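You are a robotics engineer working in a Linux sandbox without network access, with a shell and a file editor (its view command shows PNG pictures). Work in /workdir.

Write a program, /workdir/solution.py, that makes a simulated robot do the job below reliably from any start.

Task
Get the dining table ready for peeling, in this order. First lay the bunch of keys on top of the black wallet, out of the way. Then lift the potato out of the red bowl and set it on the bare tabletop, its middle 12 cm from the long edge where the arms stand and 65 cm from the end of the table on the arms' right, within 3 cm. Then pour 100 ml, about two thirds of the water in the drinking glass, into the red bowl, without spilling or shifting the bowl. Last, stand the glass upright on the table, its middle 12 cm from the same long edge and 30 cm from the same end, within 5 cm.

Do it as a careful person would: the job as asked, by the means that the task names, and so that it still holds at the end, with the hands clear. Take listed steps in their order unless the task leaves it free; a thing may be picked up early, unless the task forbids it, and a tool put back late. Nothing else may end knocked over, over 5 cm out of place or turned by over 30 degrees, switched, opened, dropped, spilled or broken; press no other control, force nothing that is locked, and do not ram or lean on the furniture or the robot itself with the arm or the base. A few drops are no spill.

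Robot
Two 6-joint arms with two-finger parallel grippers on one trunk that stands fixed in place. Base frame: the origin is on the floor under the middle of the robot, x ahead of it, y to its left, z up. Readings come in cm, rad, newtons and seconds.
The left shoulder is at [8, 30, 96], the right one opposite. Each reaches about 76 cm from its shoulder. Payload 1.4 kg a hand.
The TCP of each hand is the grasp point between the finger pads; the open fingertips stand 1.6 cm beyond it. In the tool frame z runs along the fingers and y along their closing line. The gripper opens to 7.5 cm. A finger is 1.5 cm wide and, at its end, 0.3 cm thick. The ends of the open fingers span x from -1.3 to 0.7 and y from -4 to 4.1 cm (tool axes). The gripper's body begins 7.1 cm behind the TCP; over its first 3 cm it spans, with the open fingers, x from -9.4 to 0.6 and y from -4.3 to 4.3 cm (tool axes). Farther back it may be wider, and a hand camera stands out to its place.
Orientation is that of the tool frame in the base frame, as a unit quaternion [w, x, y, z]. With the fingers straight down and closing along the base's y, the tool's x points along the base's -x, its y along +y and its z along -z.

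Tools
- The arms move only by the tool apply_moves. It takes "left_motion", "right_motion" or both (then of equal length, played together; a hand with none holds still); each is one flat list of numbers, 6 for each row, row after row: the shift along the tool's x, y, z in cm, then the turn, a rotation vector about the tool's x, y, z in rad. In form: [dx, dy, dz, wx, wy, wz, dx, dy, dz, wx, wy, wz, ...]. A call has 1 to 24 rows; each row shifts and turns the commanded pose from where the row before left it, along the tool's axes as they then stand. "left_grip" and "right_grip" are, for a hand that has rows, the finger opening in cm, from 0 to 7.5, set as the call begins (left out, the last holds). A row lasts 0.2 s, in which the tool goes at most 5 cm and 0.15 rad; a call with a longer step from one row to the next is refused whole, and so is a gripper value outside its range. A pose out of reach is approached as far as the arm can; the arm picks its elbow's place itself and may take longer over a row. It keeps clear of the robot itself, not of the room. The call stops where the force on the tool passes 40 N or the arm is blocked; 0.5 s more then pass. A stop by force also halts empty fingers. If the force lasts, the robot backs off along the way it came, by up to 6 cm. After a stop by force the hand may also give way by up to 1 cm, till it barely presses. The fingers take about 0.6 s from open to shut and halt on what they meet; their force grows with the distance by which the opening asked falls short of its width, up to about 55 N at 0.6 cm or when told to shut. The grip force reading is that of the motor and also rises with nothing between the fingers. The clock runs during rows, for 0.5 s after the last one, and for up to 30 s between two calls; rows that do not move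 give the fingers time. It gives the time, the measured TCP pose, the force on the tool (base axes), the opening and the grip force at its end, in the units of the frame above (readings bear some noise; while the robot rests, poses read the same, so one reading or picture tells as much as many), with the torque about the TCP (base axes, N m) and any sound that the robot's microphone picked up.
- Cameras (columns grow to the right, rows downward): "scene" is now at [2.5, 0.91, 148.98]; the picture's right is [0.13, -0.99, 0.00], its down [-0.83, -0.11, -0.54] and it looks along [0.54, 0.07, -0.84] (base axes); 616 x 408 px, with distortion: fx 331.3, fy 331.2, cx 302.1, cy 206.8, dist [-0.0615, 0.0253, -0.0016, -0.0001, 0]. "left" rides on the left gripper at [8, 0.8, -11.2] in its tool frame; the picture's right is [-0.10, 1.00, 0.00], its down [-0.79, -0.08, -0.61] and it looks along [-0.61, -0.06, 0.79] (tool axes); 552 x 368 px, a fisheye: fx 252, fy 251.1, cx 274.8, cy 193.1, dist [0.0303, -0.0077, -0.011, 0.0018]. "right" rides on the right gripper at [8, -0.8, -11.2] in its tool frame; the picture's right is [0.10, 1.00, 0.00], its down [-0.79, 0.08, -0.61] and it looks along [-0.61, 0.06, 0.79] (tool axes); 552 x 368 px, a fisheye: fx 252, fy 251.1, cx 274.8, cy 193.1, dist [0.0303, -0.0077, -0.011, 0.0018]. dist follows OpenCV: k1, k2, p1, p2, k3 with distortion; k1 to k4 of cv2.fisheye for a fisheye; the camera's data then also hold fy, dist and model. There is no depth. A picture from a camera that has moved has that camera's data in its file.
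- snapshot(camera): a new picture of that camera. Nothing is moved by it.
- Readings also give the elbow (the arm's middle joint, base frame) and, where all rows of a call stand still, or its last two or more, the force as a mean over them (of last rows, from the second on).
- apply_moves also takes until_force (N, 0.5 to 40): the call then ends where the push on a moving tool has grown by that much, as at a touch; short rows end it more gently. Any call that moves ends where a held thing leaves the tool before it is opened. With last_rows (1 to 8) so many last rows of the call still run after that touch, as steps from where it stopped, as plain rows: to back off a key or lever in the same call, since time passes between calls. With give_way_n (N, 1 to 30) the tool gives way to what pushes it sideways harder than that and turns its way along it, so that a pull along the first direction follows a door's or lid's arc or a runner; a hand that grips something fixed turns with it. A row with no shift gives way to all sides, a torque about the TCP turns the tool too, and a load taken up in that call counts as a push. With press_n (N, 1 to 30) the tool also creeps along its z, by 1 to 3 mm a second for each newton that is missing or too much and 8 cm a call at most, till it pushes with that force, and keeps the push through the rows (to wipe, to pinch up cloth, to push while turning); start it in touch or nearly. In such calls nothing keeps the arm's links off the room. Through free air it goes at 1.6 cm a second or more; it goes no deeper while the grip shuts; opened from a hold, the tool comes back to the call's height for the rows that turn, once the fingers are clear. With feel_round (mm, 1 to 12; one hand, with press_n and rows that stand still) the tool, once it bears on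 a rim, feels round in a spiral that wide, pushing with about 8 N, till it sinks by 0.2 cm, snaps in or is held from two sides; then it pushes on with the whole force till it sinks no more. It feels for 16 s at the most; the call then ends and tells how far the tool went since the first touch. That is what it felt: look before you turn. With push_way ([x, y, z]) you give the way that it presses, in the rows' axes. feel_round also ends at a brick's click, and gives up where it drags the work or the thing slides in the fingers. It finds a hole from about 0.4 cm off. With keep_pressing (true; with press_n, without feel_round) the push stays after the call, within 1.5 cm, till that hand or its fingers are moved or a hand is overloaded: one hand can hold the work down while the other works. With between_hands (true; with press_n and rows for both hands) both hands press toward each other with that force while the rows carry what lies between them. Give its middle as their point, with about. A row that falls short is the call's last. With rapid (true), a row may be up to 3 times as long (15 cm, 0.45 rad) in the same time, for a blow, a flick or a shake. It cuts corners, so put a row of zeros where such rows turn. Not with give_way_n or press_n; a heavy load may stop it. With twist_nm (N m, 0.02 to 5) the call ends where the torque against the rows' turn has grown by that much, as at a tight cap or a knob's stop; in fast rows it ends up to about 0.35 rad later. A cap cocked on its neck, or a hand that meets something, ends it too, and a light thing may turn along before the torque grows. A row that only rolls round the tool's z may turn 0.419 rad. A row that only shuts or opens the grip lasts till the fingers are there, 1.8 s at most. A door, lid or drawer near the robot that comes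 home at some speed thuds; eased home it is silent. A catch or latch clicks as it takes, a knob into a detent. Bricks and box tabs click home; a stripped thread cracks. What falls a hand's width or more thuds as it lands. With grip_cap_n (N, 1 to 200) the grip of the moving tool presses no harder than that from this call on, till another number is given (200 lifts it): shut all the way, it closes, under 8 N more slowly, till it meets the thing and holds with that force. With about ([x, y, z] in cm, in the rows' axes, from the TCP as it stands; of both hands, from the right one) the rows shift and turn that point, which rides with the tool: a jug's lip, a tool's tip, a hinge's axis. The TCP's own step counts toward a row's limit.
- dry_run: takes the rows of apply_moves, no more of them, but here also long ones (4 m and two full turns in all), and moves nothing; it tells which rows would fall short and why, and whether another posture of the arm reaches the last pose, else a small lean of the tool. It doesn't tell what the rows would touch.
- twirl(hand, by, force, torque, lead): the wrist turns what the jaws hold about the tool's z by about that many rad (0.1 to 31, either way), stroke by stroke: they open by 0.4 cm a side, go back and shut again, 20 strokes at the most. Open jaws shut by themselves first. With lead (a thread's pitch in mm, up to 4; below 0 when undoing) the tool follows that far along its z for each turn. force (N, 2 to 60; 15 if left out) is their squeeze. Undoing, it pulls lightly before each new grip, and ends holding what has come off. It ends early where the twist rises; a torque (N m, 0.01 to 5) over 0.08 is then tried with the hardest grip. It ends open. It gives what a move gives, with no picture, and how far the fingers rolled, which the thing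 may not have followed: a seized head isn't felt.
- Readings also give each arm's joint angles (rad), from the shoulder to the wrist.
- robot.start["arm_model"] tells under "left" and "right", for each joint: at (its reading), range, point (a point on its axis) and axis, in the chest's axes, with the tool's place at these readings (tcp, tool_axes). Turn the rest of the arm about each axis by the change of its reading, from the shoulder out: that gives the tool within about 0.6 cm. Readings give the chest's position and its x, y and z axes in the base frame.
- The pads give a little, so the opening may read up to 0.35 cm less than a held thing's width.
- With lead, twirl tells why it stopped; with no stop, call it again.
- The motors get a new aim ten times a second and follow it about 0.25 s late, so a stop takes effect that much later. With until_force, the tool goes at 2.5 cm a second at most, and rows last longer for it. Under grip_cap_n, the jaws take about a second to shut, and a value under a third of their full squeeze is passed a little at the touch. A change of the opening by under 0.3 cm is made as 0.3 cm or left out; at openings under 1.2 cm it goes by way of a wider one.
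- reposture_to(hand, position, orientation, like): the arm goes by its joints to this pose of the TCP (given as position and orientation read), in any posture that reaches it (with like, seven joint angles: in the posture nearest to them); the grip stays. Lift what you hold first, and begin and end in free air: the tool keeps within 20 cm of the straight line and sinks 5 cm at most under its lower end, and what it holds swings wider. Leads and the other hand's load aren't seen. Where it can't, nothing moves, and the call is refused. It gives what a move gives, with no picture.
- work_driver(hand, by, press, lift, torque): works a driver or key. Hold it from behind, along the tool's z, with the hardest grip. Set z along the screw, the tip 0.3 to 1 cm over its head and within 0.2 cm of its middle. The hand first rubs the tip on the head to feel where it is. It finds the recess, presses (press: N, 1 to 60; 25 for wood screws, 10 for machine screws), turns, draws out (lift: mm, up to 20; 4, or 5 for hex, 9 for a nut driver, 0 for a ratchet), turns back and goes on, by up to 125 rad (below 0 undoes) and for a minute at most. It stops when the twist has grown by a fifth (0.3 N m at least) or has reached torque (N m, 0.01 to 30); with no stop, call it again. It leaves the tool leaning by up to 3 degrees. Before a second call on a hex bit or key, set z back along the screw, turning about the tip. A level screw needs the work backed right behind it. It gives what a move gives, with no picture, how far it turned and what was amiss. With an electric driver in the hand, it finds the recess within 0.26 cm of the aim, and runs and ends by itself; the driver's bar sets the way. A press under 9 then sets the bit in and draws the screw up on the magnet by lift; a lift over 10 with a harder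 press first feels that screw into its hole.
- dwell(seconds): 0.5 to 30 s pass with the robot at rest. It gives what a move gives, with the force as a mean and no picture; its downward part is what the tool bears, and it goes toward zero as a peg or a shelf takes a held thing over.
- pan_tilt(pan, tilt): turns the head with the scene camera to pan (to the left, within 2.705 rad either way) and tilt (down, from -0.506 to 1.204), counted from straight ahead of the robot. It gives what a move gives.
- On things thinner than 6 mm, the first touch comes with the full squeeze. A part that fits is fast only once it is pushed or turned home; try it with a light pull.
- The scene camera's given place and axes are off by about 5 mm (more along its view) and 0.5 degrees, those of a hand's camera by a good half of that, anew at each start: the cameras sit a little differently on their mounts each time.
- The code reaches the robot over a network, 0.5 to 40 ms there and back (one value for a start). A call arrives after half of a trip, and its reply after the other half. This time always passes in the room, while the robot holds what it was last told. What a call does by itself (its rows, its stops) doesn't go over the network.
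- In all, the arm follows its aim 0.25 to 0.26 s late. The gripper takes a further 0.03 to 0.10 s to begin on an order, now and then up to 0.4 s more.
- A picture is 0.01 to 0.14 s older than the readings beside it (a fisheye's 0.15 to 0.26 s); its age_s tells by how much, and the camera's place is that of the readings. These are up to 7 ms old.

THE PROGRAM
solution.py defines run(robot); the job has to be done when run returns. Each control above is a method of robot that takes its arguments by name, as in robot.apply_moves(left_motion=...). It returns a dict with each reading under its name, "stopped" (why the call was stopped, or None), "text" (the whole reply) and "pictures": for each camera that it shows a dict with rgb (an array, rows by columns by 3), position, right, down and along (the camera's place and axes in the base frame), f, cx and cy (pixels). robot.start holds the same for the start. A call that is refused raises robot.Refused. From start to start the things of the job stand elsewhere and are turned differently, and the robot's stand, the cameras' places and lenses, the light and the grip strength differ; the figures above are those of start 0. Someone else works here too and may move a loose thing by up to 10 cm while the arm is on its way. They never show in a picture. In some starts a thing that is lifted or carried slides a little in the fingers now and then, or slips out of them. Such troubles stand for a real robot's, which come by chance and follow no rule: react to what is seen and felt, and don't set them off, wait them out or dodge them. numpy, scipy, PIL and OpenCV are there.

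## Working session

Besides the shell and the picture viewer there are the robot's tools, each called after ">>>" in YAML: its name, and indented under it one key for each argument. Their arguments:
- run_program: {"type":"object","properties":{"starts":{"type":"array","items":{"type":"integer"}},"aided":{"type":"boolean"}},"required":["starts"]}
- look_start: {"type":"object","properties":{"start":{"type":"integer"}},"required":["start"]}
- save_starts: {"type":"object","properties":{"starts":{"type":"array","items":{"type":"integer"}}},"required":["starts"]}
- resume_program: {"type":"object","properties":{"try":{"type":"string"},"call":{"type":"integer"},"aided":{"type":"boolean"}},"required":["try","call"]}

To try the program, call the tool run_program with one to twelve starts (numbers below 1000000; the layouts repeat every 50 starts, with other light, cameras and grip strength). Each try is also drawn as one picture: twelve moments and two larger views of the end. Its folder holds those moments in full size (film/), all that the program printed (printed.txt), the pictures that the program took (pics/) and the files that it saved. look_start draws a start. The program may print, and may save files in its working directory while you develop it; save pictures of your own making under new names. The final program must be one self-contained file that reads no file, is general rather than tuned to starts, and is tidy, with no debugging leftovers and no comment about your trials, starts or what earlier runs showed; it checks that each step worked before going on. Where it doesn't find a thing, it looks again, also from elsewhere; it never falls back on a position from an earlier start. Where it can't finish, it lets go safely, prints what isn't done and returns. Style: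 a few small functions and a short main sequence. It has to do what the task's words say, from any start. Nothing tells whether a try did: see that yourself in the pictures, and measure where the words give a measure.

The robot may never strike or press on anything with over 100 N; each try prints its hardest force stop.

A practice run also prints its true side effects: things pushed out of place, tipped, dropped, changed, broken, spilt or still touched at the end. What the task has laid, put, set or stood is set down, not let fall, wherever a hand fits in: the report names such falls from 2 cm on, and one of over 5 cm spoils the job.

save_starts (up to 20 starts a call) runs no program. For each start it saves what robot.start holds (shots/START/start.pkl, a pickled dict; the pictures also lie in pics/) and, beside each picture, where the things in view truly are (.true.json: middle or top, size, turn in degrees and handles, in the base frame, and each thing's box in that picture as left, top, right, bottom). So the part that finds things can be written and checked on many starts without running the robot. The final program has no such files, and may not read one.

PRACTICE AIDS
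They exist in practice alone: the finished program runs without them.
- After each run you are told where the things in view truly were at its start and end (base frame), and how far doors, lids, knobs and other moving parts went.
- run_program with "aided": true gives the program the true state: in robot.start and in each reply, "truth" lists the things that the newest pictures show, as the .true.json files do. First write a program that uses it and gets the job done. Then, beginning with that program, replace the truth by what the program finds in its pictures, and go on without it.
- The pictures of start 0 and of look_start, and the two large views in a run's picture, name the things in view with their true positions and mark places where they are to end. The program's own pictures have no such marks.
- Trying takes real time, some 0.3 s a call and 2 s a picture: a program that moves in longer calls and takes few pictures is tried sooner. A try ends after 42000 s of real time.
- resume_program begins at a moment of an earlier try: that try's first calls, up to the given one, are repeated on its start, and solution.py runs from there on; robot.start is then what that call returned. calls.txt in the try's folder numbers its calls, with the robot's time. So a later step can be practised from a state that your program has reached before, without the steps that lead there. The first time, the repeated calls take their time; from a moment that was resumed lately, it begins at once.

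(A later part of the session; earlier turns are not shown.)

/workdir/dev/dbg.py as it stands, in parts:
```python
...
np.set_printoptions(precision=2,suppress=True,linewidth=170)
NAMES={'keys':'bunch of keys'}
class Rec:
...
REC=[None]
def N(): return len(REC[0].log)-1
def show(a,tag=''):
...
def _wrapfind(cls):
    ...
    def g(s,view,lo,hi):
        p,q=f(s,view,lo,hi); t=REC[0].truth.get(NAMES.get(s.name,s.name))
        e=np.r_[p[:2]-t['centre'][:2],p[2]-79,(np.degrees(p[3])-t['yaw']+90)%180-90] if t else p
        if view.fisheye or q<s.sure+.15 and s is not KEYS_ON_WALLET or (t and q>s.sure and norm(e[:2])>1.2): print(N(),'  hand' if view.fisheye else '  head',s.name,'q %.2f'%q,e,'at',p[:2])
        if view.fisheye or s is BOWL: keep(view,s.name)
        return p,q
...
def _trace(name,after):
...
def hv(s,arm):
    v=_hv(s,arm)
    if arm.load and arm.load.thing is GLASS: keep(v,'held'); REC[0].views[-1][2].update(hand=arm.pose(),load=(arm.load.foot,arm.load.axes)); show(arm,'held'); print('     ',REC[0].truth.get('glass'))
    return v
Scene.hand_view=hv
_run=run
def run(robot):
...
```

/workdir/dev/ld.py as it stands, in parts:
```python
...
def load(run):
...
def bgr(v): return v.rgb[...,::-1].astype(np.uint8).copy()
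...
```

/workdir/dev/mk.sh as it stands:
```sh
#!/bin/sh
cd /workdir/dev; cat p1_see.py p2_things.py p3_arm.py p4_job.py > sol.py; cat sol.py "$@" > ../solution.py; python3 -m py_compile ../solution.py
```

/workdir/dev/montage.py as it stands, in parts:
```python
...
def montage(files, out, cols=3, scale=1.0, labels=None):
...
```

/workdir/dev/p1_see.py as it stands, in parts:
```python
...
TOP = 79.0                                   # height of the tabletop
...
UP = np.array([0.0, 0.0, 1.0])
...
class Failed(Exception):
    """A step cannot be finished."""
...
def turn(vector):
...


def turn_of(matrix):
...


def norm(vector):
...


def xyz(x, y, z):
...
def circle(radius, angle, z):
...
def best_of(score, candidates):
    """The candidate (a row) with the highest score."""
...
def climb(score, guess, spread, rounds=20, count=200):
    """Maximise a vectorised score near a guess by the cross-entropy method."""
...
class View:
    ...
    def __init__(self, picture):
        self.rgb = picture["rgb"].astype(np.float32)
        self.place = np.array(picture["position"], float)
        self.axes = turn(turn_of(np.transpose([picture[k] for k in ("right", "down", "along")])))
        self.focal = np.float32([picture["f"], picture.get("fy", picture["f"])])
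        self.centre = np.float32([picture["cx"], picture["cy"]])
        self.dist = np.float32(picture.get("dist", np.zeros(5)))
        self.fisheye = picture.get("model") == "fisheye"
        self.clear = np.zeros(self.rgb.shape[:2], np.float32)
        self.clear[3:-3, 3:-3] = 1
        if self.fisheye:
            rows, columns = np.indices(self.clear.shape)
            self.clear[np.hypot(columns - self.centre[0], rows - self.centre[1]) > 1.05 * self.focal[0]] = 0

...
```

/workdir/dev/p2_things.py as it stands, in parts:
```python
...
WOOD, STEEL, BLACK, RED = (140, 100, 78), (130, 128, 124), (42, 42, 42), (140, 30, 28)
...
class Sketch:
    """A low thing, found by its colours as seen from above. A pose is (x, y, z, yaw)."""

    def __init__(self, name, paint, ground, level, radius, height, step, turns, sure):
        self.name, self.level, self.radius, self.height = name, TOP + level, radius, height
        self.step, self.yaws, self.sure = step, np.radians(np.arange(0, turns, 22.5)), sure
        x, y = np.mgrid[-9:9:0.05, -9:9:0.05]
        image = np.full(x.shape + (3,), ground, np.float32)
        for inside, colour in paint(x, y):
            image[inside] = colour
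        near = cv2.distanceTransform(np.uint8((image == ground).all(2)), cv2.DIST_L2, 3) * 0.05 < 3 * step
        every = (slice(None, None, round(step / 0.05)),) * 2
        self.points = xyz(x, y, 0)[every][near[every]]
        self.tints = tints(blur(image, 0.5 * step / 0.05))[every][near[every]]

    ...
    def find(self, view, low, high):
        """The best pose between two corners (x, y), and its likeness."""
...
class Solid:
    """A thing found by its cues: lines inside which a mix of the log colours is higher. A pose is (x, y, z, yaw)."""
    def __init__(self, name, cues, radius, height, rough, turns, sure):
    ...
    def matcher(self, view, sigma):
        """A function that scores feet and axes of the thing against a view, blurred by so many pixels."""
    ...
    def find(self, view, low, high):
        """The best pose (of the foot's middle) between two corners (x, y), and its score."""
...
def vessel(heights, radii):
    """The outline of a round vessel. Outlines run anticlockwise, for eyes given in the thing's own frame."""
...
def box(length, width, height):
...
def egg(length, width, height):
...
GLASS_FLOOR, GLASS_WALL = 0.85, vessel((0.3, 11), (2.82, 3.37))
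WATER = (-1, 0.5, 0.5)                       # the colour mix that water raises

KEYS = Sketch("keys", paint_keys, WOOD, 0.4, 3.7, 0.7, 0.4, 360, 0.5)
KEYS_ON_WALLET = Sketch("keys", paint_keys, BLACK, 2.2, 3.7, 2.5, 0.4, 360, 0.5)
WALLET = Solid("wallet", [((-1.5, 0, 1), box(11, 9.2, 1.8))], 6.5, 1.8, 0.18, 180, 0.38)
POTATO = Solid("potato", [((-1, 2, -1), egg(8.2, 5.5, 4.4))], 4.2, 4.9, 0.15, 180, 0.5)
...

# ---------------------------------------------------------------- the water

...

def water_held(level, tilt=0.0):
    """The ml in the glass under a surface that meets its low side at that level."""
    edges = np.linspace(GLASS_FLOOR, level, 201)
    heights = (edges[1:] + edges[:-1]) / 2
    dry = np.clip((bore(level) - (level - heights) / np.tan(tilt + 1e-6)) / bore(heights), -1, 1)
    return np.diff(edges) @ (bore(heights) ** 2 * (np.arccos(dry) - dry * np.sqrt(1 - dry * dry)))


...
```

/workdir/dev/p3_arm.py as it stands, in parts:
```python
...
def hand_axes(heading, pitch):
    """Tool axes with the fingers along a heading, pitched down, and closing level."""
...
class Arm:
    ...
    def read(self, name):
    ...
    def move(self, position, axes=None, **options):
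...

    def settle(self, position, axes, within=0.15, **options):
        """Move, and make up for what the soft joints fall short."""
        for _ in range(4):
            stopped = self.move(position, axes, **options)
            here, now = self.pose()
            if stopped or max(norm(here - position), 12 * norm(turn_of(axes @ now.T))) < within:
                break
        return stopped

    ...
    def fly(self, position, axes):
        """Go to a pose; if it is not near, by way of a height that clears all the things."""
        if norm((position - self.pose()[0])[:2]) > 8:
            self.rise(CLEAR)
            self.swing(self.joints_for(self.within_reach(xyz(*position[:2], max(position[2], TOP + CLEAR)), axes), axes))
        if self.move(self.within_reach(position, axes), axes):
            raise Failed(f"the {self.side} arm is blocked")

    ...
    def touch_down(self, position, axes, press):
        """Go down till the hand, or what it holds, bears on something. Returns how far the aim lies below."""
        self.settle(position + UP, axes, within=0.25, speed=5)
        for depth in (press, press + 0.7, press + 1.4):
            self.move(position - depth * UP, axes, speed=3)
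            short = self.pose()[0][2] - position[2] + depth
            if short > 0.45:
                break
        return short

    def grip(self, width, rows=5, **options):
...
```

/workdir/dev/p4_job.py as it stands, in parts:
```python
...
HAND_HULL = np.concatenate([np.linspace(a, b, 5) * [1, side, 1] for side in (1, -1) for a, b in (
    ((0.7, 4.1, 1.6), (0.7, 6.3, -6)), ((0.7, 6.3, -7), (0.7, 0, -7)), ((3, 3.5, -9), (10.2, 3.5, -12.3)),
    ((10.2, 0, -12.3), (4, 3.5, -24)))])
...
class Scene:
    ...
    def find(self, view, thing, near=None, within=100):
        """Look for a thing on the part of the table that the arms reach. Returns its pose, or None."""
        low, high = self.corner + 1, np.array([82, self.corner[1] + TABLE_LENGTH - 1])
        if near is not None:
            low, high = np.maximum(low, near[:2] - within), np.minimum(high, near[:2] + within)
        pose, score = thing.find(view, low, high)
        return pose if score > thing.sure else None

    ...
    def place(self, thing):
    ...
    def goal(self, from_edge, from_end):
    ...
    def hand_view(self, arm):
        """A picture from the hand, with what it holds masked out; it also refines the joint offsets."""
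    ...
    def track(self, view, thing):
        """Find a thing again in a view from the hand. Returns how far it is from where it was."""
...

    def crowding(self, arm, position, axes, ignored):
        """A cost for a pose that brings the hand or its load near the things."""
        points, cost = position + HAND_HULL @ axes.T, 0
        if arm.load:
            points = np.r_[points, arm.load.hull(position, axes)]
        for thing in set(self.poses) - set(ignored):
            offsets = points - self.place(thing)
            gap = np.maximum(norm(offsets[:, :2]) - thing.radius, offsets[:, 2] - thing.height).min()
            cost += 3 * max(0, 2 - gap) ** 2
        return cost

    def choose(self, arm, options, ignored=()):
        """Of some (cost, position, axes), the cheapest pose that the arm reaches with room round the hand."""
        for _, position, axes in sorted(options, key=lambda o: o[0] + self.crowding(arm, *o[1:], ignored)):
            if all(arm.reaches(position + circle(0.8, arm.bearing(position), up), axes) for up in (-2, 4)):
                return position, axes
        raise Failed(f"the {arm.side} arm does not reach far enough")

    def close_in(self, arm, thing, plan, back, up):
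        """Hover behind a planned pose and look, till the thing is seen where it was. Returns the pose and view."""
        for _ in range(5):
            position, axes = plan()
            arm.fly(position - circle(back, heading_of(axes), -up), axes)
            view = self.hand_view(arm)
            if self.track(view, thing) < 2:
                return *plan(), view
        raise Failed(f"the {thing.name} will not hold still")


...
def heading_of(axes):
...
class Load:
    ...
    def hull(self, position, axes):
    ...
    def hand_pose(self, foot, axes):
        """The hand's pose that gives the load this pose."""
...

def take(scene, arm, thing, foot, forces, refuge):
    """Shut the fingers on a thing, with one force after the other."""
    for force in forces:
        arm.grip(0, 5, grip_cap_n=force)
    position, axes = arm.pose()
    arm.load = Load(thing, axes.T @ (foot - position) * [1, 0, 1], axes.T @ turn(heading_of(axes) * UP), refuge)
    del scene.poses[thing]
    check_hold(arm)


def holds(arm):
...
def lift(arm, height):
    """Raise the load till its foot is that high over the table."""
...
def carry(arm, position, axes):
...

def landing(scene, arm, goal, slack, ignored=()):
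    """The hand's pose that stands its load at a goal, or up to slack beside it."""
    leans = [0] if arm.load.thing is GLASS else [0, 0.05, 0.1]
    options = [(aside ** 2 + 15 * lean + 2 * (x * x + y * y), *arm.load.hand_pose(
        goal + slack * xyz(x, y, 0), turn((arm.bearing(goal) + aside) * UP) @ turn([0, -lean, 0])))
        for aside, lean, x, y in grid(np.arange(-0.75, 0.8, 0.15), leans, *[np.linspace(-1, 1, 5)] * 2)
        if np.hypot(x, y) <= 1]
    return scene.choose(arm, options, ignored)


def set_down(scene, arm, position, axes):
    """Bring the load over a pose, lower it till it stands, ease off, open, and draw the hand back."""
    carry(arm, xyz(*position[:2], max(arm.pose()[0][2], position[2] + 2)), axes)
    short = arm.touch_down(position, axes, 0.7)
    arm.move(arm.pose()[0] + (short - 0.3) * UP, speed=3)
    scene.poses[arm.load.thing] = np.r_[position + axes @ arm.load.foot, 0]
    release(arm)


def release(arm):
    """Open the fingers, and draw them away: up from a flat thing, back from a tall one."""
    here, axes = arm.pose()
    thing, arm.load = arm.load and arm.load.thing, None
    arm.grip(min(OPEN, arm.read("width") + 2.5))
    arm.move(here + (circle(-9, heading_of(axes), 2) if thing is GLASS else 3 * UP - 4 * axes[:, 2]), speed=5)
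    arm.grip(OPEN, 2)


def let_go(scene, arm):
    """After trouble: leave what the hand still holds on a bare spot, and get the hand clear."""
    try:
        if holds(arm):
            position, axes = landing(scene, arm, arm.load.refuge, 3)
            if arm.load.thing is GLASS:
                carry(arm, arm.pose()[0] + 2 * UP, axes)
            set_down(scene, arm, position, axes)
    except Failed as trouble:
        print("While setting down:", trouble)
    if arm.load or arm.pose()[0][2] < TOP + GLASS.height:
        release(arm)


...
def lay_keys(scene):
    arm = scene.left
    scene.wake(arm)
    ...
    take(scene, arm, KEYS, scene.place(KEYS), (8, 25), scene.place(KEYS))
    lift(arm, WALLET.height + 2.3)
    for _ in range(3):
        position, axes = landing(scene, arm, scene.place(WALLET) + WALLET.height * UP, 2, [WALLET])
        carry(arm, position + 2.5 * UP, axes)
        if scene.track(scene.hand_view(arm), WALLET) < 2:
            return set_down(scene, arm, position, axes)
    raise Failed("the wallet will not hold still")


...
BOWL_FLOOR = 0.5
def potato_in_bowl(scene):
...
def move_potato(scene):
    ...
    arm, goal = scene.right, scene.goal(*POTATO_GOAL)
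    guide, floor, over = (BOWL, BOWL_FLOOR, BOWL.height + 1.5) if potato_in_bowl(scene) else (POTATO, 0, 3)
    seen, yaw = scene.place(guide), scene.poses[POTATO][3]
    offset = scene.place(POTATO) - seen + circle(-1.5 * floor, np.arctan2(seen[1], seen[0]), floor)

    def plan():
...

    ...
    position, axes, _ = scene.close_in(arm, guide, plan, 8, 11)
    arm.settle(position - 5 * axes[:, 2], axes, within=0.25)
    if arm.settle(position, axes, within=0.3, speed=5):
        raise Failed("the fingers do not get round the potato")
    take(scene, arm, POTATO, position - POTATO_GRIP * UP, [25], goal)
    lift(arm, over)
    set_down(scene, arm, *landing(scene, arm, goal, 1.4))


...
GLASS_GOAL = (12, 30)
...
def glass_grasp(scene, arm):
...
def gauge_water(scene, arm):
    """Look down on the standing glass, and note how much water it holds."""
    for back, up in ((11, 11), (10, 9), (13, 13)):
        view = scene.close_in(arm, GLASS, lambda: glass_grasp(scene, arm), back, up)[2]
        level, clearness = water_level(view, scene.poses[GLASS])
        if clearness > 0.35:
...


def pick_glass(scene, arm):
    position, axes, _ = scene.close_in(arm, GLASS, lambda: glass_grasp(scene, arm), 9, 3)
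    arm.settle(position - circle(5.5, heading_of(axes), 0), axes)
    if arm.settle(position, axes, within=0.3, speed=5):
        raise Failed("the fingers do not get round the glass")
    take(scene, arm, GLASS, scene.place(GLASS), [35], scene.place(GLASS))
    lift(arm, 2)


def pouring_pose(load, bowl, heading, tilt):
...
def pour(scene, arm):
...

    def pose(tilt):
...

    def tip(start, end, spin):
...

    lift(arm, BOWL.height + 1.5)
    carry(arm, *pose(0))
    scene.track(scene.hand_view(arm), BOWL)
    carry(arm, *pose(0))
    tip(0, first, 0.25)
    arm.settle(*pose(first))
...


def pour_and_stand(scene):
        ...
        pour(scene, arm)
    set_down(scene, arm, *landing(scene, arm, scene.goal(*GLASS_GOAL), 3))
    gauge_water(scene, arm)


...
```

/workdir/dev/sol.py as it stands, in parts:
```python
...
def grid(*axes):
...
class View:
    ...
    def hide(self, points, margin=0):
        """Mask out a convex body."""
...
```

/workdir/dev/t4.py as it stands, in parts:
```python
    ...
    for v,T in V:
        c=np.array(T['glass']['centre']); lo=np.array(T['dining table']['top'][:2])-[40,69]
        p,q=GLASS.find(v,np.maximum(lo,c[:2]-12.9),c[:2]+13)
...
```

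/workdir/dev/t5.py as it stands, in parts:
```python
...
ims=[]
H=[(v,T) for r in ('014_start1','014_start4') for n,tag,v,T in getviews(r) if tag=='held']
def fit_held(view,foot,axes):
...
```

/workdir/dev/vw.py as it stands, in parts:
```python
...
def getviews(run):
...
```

View /tmp/m.png

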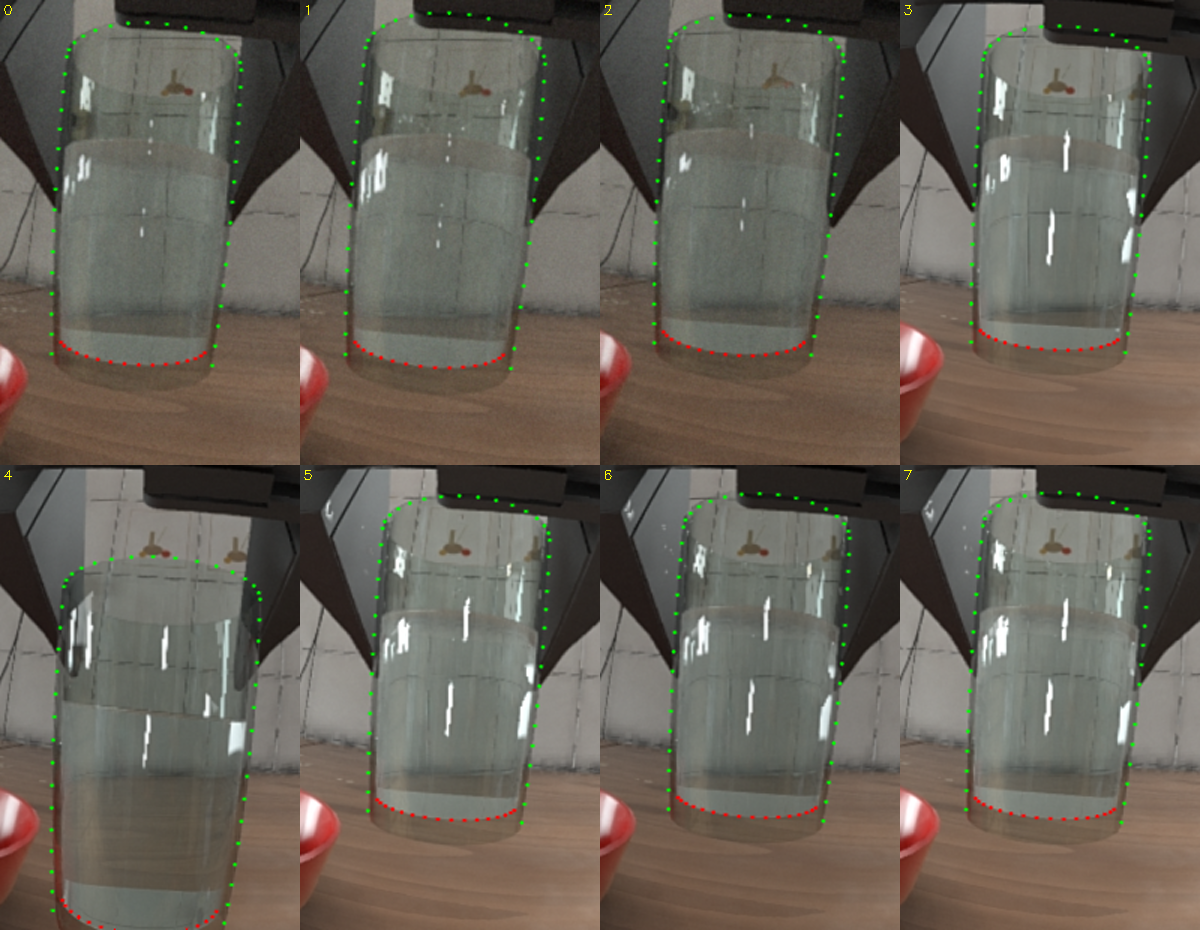

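```bash
cd /workdir/dev; cat > t6.py <<'E'
from vw import *; from sol import *
ims=[]
H=[[(v,T) for n,tag,v,T in getviews(r) if not v.fisheye][k] for r in ('014_start1','014_start4') for k in (0,3)]
for v,T in H:
    lo=np.array(T['dining table']['top'][:2])-[40,69]; hi=np.array([82,lo[1]+138]); v.clear[3:-3,3:-3]=1
    c=np.array(T['potato']['centre']); o=[]
    for mixes in ([(-1,2,-1)],[(0,1,-1)],[(-.4,1.4,-1)],[(0,1,-1),(-1,2,-1)],[(0,1.2,-1)],[(-.5,1.7,-1)]):
        K=Solid('',[(m,POTATO.cues[0][1]) for m in mixes],4,4,.15,180,0)
        p,q=K.find(v,lo,hi); keep=v.clear.copy(); v.hide(c+grid([-5,5],[-5,5],[-2,2])); q2=K.find(v,lo,hi)[1]; v.clear=keep
        o.append('%4.1f %4.1f %3d q%.2f/%.2f'%(*(p[:2]-c[:2]),(np.degrees(p[3])-T['potato']['yaw']+90)%180-90,q,q2))
    print(' | '.join(o))
    w=np.array(T['wallet']['centre']); p,q=KEYS_ON_WALLET.find(v,w[:2]-5,w[:2]+5); print('   keys on wallet',p[:2]-T['bunch of keys']['centre'][:2],q)
    p,q=WALLET.find(v,lo,hi); keep=v.clear.copy(); v.hide(w+grid([-8,8],[-8,8],[-1,1])); p2,q2=WALLET.find(v,lo,hi); v.clear=keep; print('   wallet',p[:2]-w[:2],q,q2,p2[:2])
    ims.append(cv2.resize(bgr(v)[120:260,150:470],None,fx=2.5,fy=2.5,interpolation=cv2.INTER_CUBIC))
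montage(ims,'/tmp/m.png',2,1.0)
E
python3 t6.py
```

```text
 0.8 -0.2  -2 q0.86/0.33 |  1.4 -0.4   6 q0.63/0.35 |  0.7 -0.2  -2 q0.81/0.35 |  1.1 -0.3   0 q0.72/0.33 |  0.8 -0.2  -2 q0.79/0.32 |  0.8 -0.2  -2 q0.85/0.34
   keys on wallet [-9.68 34.1 ] 0.2313569925899648
   wallet [ 0.04 -0.13] 0.838489185012366 0.4800974423921087 [ 64.52 -14.41]
-0.6  0.2  -7 q0.59/0.48 | -0.9  0.4  -1 q0.63/0.35 | -0.8  0.3  -3 q0.62/0.40 | -0.8  0.3  -3 q0.60/0.30 | -0.3  0.3  -3 q0.72/0.37 | -0.3  0.3  -3 q0.69/0.44
   keys on wallet [-0.14  0.14] 0.7379727537880129
   wallet [ 0.03 -0.08] 0.8373425608870371 0.582295285216932 [88.04 26.27]
 0.8 -0.9  -2 q0.93/0.53 |  1.6 -1.1  17 q0.75/0.50 |  0.8 -0.8  -1 q0.90/0.43 |  1.4 -1.0   9 q0.82/0.38 |  1.0 -0.8   0 q0.87/0.49 |  0.9 -0.9  -2 q0.91/0.47
   keys on wallet [ 2.13 23.34] 0.252575949498184
   wallet [-0.1  -0.86] 0.8917198353327692 0.54089663008795 [ 64.41 -20.04]
-0.5 -0.1  -5 q0.77/0.55 | -0.6  0.2  -5 q0.77/0.48 | -0.6  0.0  -8 q0.78/0.46 | -0.6  0.0  -7 q0.76/0.41 | -0.3 -0.2  -4 q0.83/0.50 | -0.2 -0.2  -3 q0.82/0.47
   keys on wallet [-0.19 -0.62] 0.771301256703755
   wallet [-0.11 -0.81] 0.8927022914025774 0.5553258393843737 [83.61 23.04]
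```

View /tmp/m.png

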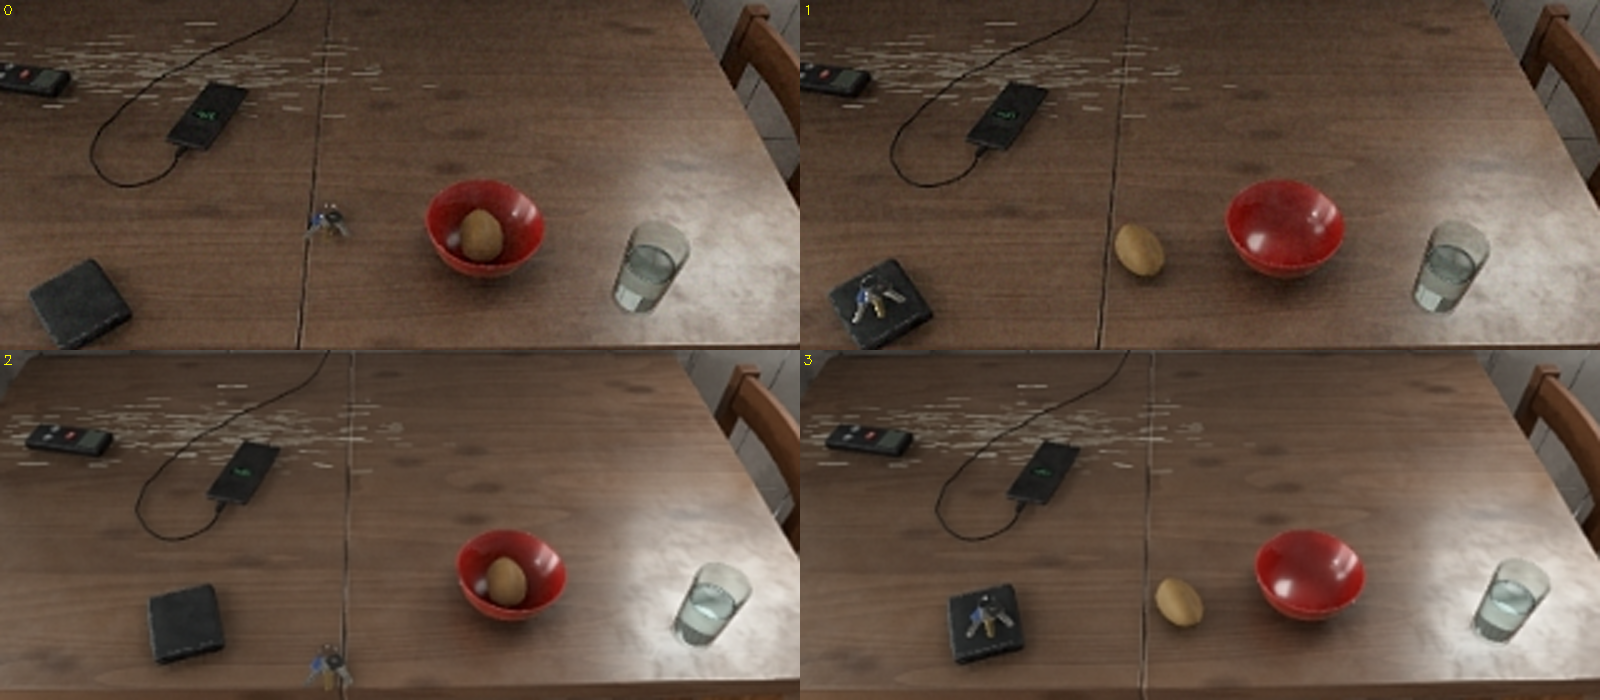

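```bash
cd /workdir/dev; python3 - <<'E'
def sub(f,*pairs):
    s=open(f).read()
    for a,b in pairs:
        assert a in s,(f,a)
        s=s.replace(a,b)
    open(f,'w').write(s)
sub('p1_see.py',('''        self.clear = np.zeros(self.rgb.shape[:2], np.float32)
        self.clear[3:-3, 3:-3] = 1
''','''        self.unmask()

    def unmask(self):
        self.clear = np.zeros(self.rgb.shape[:2], np.float32)
        self.clear[3:-3, 3:-3] = 1
'''))
s=open('p2_things.py').read()
a=s.index('KEYS = Sketch('); b=s.index('# ---------------------------------------------------------------- the water')
s=s[:a]+'''KEYS = Sketch("keys", paint_keys, WOOD, level=0.4, radius=3.7, height=0.7, sure=(0.5, 0.5))
KEYS_ON_WALLET = Sketch("keys", paint_keys, BLACK, level=2.2, radius=3.7, height=0.7, sure=(0.5, 0.5))
WALLET = Solid("wallet", [((-1.5, 0, 1), box(11, 9.2, 1.8))],
               radius=6.5, height=1.8, rough=0.18, turns=180, sure=(0.66, 0.38))
POTATO = Solid("potato", [((-0.2, 1.4, -1), egg(8.2, 5.5, 4.4))],
               radius=4.2, height=4.4, rough=0.15, turns=180, sure=(0.55, 0.5))
BOWL = Solid("bowl", [((1, -0.6, -0.4), vessel((1.5, 3, 4.5, 5.9), (5.5, 6.35, 7.05, 7.48)))],
             radius=7.5, height=5.9, rough=0.07, turns=1, sure=(0.65, 0.5))
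GLASS = Solid("glass", [((-1, 0, 0), GLASS_WALL), ((-1.3, 2, -1), GLASS_WALL), (WATER, water_floor)],
              radius=3.4, height=11, rough=0.08, turns=1, sure=(0.36, 0.36))


'''+s[b:]
s=s.replace('''def water_held(level''','''def held_glass(view, foot, axes):
    """The foot and axes of a glass that may have slid in the fingers, and how well they fit."""
    def posed(slides):
        return foot + slides[:, :3] @ axes.T, axes @ turn(xyz(slides[:, 3], slides[:, 4], 0))

    def scorer(sigma):
        match = GLASS.matcher(view, sigma)
        return lambda slides: match(*posed(slides)) - np.square(slides / [12, 3, 30, 1, 1]).sum(1)

    coarse = scorer(3.5)
    slide = best_of(coarse, grid(np.arange(-3, 3, 0.5), [0], np.arange(-5, 2, 0.25), [0], [0]))
    slide = climb(coarse, slide, [0.5, 0.2, 0.3, 0.03, 0.06])[0]
    slide, fit = climb(scorer(1.5), slide, [0.2, 0.1, 0.1, 0.015, 0.03])
    feet, leaning = posed(slide[None])
    return feet[0], leaning[0], fit


def water_held(level''')
s=s.replace('''    def __init__(self, name, paint, ground, level, radius, height, step, turns, sure):
        self.name, self.level, self.radius, self.height = name, TOP + level, radius, height
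        self.step, self.yaws, self.sure = step, np.radians(np.arange(0, turns, 22.5)), sure
''','''    def __init__(self, name, paint, ground, level, radius, height, sure, step=0.4):
        self.name, self.level, self.radius, self.height = name, TOP + level, radius, height
        self.step, self.yaws, self.sure = step, np.radians(np.arange(0, 360, 22.5)), sure
''')
open('p2_things.py','w').write(s)
sub('p3_arm.py',('''        self.settle(position + UP, axes, within=0.25, speed=5)
        for depth in (press, press + 0.7, press + 1.4):
            self.move(position - depth * UP, axes, speed=3)
            short = self.pose()[0][2] - position[2] + depth
            if short > 0.45:
                break
        return short
''','''        self.settle(position + 2.2 * UP, axes, within=0.4, speed=5)
        pressed = 0
        for height, enough in ((1, 0.9), (-press, 0.45), (-press - 0.7, 0.45), (-press - 1.4, 0.45)):
            if self.move(position + height * UP, axes, speed=3):
                return 0
            pressed = max(0, pressed) + self.pose()[0][2] - position[2] - height
            if pressed > enough:
                break
        return pressed
'''),("[:2]) > 8:","[:2]) > 4:"),("within=0.15, **options","within=0.25, **options"))
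sub('p4_job.py',("score > thing.sure else","score > thing.sure[view.fisheye] else"),
('''    def crowding(self, arm, position, axes, ignored):
        """A cost for a pose that brings the hand or its load near the things."""
        points, cost = position + HAND_HULL @ axes.T, 0
        if arm.load:
            points = np.r_[points, arm.load.hull(position, axes)]
        for thing in set(self.poses) - set(ignored):
            offsets = points - self.place(thing)
            gap = np.maximum(norm(offsets[:, :2]) - thing.radius, offsets[:, 2] - thing.height).min()
            cost += 3 * max(0, 2 - gap) ** 2
        return cost
''','''    def gap(self, arm, position, axes, ignored=()):
        """How near a pose brings the hand, or its load, to the things."""
        points, gaps = position + HAND_HULL @ axes.T, [np.inf]
        if arm.load:
            points = np.r_[points, arm.load.hull(position, axes)]
        for thing in set(self.poses) - set(ignored):
            offsets = points - self.place(thing)
            gaps.append(np.maximum(norm(offsets[:, :2]) - thing.radius, offsets[:, 2] - thing.height).min())
        return min(gaps)
'''),
('''        for _, position, axes in sorted(options, key=lambda o: o[0] + self.crowding(arm, *o[1:], ignored)):
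''','''        ranked = sorted(options, key=lambda o: o[0] + 3 * max(0, 2 - self.gap(arm, *o[1:], ignored)) ** 2)
        for _, position, axes in ranked:
'''),
('''    def close_in(self, arm, thing, plan, back, up):''','''    def close_in(self, arm, thing, plan, back, up, pitch=None):'''),
('''            arm.fly(position - circle(back, heading_of(axes), -up), axes)
''','''            heading = heading_of(axes)
            arm.fly(position - circle(back, heading, -up), hand_axes(heading, pitch) if pitch else axes)
'''),
('''def landing(scene''','''def ferry(scene, arm, position, axes):
    """Carry the load over to above a pose, as low as the things on the way allow."""
    here, now = arm.pose()
    way = [(here + share * (position - here), turn(share * turn_of(axes @ now.T)) @ now)
           for share in np.linspace(0, 1, 12)]
    for height in np.arange(2.5, 13, 0.5):
        z = TOP + height - (axes @ arm.load.foot)[2]
        if z > position[2] + 2 and min(scene.gap(arm, xyz(*p[:2], z), a) for p, a in way) > 1.3:
            break
    if abs(z - here[2]) > 0.7:
        lift(arm, height)
    carry(arm, xyz(*position[:2], z), axes)


def landing(scene'''),
('''    """Bring the load over a pose, lower it till it stands, ease off, open, and draw the hand back."""
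    carry(arm, xyz(*position[:2], max(arm.pose()[0][2], position[2] + 2)), axes)
    short = arm.touch_down(position, axes, 0.7)
    arm.move(arm.pose()[0] + (short - 0.3) * UP, speed=3)
''','''    """Lower the load onto a pose below it till it stands, ease off, open, and draw the hand back."""
    pressed = arm.touch_down(position, axes, 0.7)
    arm.move(arm.pose()[0] + max(0, pressed - 0.4) * UP, speed=3)
'''),
('''    try:
        if holds(arm):
            position, axes = landing(scene, arm, arm.load.refuge, 3)
            if arm.load.thing is GLASS:
                carry(arm, arm.pose()[0] + 2 * UP, axes)
            set_down(scene, arm, position, axes)
''','''    try:
        if holds(arm):
            put(scene, arm, arm.load.refuge, 3)
'''),
('''def release(arm):''','''def put(scene, arm, goal, slack):
    """Carry the load to a goal on the table, and set it down there or up to slack beside it."""
    ferry(scene, arm, *landing(scene, arm, goal, slack))
    if arm.load.thing is GLASS:
        check_glass(scene, arm)
    set_down(scene, arm, *landing(scene, arm, goal, slack))


def release(arm):'''),
('''    lift(arm, WALLET.height + 2.3)
    for _ in range(3):''','''    for _ in range(3):'''),
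('''        carry(arm, position + 2.5 * UP, axes)
''','''        ferry(scene, arm, position, axes)
'''),
('''    guide, floor, over = (BOWL, BOWL_FLOOR, BOWL.height + 1.5) if potato_in_bowl(scene) else (POTATO, 0, 3)
''','''    guide, floor = (BOWL, BOWL_FLOOR) if potato_in_bowl(scene) else (POTATO, 0)
'''),
('''    arm.settle(position - 5 * axes[:, 2], axes, within=0.25)
    if arm.settle(position, axes, within=0.3, speed=5):
        raise Failed("the fingers do not get round the potato")
''','''    reach_round(arm, POTATO, position - 5 * axes[:, 2], position, axes)
'''),
('''    lift(arm, over)
    set_down(scene, arm, *landing(scene, arm, goal, 1.4))
''','''    put(scene, arm, goal, 1.4)
'''),
('''def take(scene''','''def reach_round(arm, thing, start, position, axes):
    """Line up at a start, and move the open fingers from there round a thing."""
    arm.settle(start, axes)
    if arm.move(position, axes, speed=5) or norm(arm.pose()[0] - position) > 1.2:
        raise Failed(f"the fingers do not get round the {thing.name}")


def take(scene'''),
('''    for back, up in ((11, 11), (10, 9), (13, 13)):
        view = scene.close_in(arm, GLASS, lambda: glass_grasp(scene, arm), back, up)[2]
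''','''    for back, up in ((12, 11), (10, 9), (14, 14)):
        view = scene.close_in(arm, GLASS, lambda: glass_grasp(scene, arm), back, up, pitch=0.78)[2]
'''),
('''    arm.settle(position - circle(5.5, heading_of(axes), 0), axes)
    if arm.settle(position, axes, within=0.3, speed=5):
        raise Failed("the fingers do not get round the glass")
''','''    reach_round(arm, GLASS, position - circle(5.5, heading_of(axes), 0), position, axes)
'''),
('''    lift(arm, 2)

''','''    lift(arm, 2.5)
    check_glass(scene, arm)


def check_glass(scene, arm):
    """See how the glass now sits in the fingers. Returns the view."""
    view, (position, axes), load = scene.hand_view(arm), arm.pose(), arm.load
    whole = copy.copy(view)
    whole.unmask()
    foot, leaning, fit = held_glass(whole, position + axes @ load.foot, axes @ load.axes)
    if fit > 0.25:
        load.foot, load.axes = axes.T @ (foot - position), axes.T @ leaning
    return view

'''),
('''    lift(arm, BOWL.height + 1.5)
    carry(arm, *pose(0))
    scene.track(scene.hand_view(arm), BOWL)
    carry(arm, *pose(0))
''','''    ferry(scene, arm, *arm.load.hand_pose(scene.place(BOWL) + turn(heading * UP) @ [-5, -13.5, 0], turn(heading * UP)))
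    scene.track(check_glass(scene, arm), BOWL)
    lift(arm, BOWL.height + 1.5)
    carry(arm, *pose(0))
'''),
('''    scene.hand_view(arm)
    tip(first''','''    scene.find(check_glass(scene, arm), BOWL, scene.place(BOWL), 13)
    tip(first'''),
('''    scene.hand_view(arm)
    tip(last''','''    check_glass(scene, arm)
    tip(last'''),
('''    set_down(scene, arm, *landing(scene, arm, scene.goal(*GLASS_GOAL), 3))
''','''    put(scene, arm, scene.goal(*GLASS_GOAL), 3)
'''))
s=open('dbg.py').read()
s=s.replace("q<s.sure+.15","q<s.sure[0]+.1").replace("q>s.sure and","q>s.sure[0] and").replace("""; show(arm,'held'); print('     ',REC[0].truth.get('glass'))""","")
s=s.replace("_run=run","""def _hg(o,view,foot,axes):
    t=REC[0].truth.get('glass'); print(N(),'  held slide',axes.T@(o[0]-foot),np.degrees(turn_of(axes.T@o[1])[:2]),'q %.2f'%o[2],'tilt %.1f'%np.degrees(np.arccos(o[1][2,2])),*([t['tilt'],'err',o[0]+5.5*o[1][:,2]-t['centre']] if t else []))
_trace('held_glass',_hg)
_run=run""")
open('dbg.py','w').write(s)
E
./mk.sh dbg.py
```

```text
(no output)
```

>>> run_program:
  starts: [1,4]
  aided: true

```text
start 1: the program ran to its end; ended at 219 s after 134 calls; force stops 0; side effects: none; picture: runs/015_start1/film.png
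truly, at the start (base frame, cm): bunch of keys middle [65.5, 7.4, 79.3], turned 179.0 degrees; wallet middle [51.3, 37.5, 79.9], turned 40.0 degrees; potato middle [61.0, -13.0, 81.7], turned 180.0 degrees; dining table top [87.0, 10.0, 79.0], turned -180.0 degrees; glass middle [53.1, -31.7, 84.5], turned 25.0 degrees; bowl middle [61.0, -13.0, 82.0], turned -180.0 degrees; charging plug middle [79.8, 30.4, 79.4], turned -108.0 degrees
truly, at the end (base frame, cm): bunch of keys middle [51.4, 37.4, 81.1], turned -151.0 degrees; wallet middle [51.3, 37.6, 79.9], turned 40.0 degrees; potato middle [58.9, 4.7, 81.2], turned -143.0 degrees; dining table top [87.0, 10.0, 79.0], turned -180.0 degrees; glass middle [58.6, -30.2, 84.5], turned 26.0 degrees; bowl middle [61.0, -13.0, 82.0], turned 180.0 degrees
16 table [ 0.04 -0.2   0.53] 0.38
29   hand keys q 0.79 [-0.02 -0.39  0.47  4.77] at [65.48  7.01]
37 lifted keys left t 64.6 at [66.44  7.19 84.96] ypr [-16.96  40.05  -0.47] w 4.26 24.6
40   hand wallet q 0.55 [ 1.27  0.26 -0.83  0.45] at [52.57 37.76]
47 set down at [51.91 37.38 82.52]
62   hand bowl q 0.81 [-0.23  0.26  0.23 -6.04] at [ 60.77 -12.74]
67 lifted potato right t 112.1 at [ 60.69 -12.29  89.88] ypr [-2.5  43.58  0.6 ] w 5.46 21.8
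75 set down at [58.36  4.99 82.23]
85   hand glass q 0.56 [ -0.13  -0.02   0.08 -30.85] at [ 52.97 -31.72]
85   level 7.34 q 0.69 ml 151.1
88   hand glass q 0.58 [ -0.37  -0.01   0.08 -20.98] at [ 52.73 -31.71]
93 lifted glass right t 156.7 at [ 52.47 -31.71  87.39] ypr [-2.33 28.2  -0.35] w 5.94 30.5
95   held slide [ 0.09 -0.06  0.08] [-0.32  0.33] q 0.48 tilt 1.6 2 err [-0.1   0.04  0.11]
98   held slide [-0.08 -0.04  0.02] [-0.46  0.45] q 0.48 tilt 0.5 1 err [-0.17  0.17  0.06]
98   hand bowl q 0.73 [ 0.85  1.27 -0.8   5.51] at [ 61.85 -11.73]
99 lifted glass right t 162.5 at [ 57.62 -27.58  92.06] ypr [ 8.08 26.79  0.28] w 5.94 30.0
106   held slide [ 0.1  -0.05  0.06] [-0.1  -0.68] q 0.38 tilt 44.3 45 err [-0.21  0.04  0.26]
106   hand bowl q 0.49 [ 0.41  0.26  0.27 -6.43] at [ 61.41 -12.74]
115   held slide [0.35 0.07 0.02] [-0.48 -6.06] q 0.30 tilt 72.7 72 err [-0.41  0.03  0.16]
120   held slide [-0.18 -0.05 -0.09] [0.72 4.91] q 0.48 tilt 5.1 6 err [-0.03 -0.23  0.1 ]
127 set down at [ 57.95 -30.13  85.16]
130   hand glass q 0.59 [ -0.3   -0.2    0.1  -28.05] at [ 58.3 -30.4]
130   level 3.35 q 0.50 ml 53.9
The table is ready.
calls 134 cpu 23

start 4: the program crashed; ended at 168 s after 109 calls; force stops 0; side effects: glass tipped; glass is still touched; picture: runs/015_start4/film.png
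truly, at the start (base frame, cm): bunch of keys middle [49.0, 6.7, 79.3], turned 179.0 degrees; wallet middle [56.0, 26.7, 79.9], turned 17.0 degrees; potato middle [61.0, -18.0, 81.7], turned 180.0 degrees; dining table top [87.0, 5.0, 79.0], turned -180.0 degrees; glass middle [53.8, -43.0, 84.5], turned -154.0 degrees; bowl middle [61.0, -18.0, 82.0], turned -180.0 degrees; charging plug middle [79.8, 25.4, 79.4], turned -108.0 degrees
truly, at the end (base frame, cm): bunch of keys middle [56.0, 25.9, 81.1], turned -170.0 degrees; wallet middle [56.0, 26.7, 79.9], turned 17.0 degrees; potato middle [58.3, -0.6, 81.2], turned -148.0 degrees; dining table top [87.0, 5.0, 79.0], turned -180.0 degrees; glass middle [62.9, -27.6, 92.5], turned -149.0 degrees; bowl middle [61.0, -18.0, 82.0], turned 180.0 degrees
6 82.1 ]
87   hand glass q 0.69 [  0.03  -0.28  -0.2  -31.32] at [ 53.83 -43.28]
87   level 7.32 q 0.79 ml 150.7
90   hand glass q 0.70 [  0.02  -0.01  -0.17 -24.53] at [ 53.82 -43.01]
96 lifted glass right t 153.6 at [ 53.89 -42.9   87.77] ypr [-14.79  26.94   0.26] w 6.41 34.3
98   held slide [-0.28 -0.08  0.39] [ 1.49 -5.94] q 0.46 tilt 5.7 1 err [-0.83  0.12  0.36]
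101   held slide [ 0.06  0.21 -0.05] [ 2.28 -1.44] q 0.38 tilt 2.4 5 err [-0.88 -0.09  0.35]
101   hand bowl q 0.86 [ 0.41  0.16  0.06 -2.86] at [ 61.41 -17.84]
102 lifted glass right t 159.6 at [ 57.41 -32.58  91.9 ] ypr [ 1.17 32.2  -2.92] w 6.41 34.1
108   held slide [0.7  0.08 0.29] [  2.04 -11.6 ] q 0.35 tilt 43.4 49 err [-1.39  0.14  0.8 ]
108   hand bowl q 0.45 [6.93 0.36 0.09 0.6 ] at [ 67.93 -17.64]
calls 108 cpu 19
Traceback (most recent call last):
  File "solution.py", line 1143, in run
    try: _run(robot)
         ~~~~^^^^^^^
  File "solution.py", line 1083, in run
    left_to_do[0][1](scene)
    ~~~~~~~~~~~~~~~~^^^^^^^
  File "solution.py", line 1053, in pour_and_stand
    pour(scene, arm)
    ~~~~^^^^^^^^^^^^
  File "solution.py", line 1040, in pour
    tip(first, last - 0.03, 0.07)
    ~~~^^^^^^^^^^^^^^^^^^^^^^^^^^
  File "solution.py", line 1030, in tip
    if arm.follow(lambda share: pose(start + share * (end - start)), spin=spin, speed=6):
       ~~~~~~~~~~^^^^^^^^^^^^^^^^^^^^^^^^^^^^^^^^^^^^^^^^^^^^^^^^^^^^^^^^^^^^^^^^^^^^^^^
  File "solution.py", line 526, in follow
    return self.travel(posture_at, **options)
           ~~~~~~~~~~~^^^^^^^^^^^^^^^^^^^^^^^
  File "solution.py", line 507, in travel
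    stopped = self.play([posture_at(share) for share in shares], **options)
  File "solution.py", line 494, in play
    self.state = self.robot.apply_moves(**{f"{self.side}_motion": np.ravel(rows).tolist()}, **options)
                 ~~~~~~~~~~~~~~~~~~~~~~^^^^^^^^^^^^^^^^^^^^^^^^^^^^^^^^^^^^^^^^^^^^^^^^^^^^^^^^^^^^^^^
  File "solution.py", line 1100, in f
    o=getattr(s.r,n)(**k); s.log.append((n,k,o)); s.note(o)
Refused: row 1 steps farther than a row can; nothing moved
```

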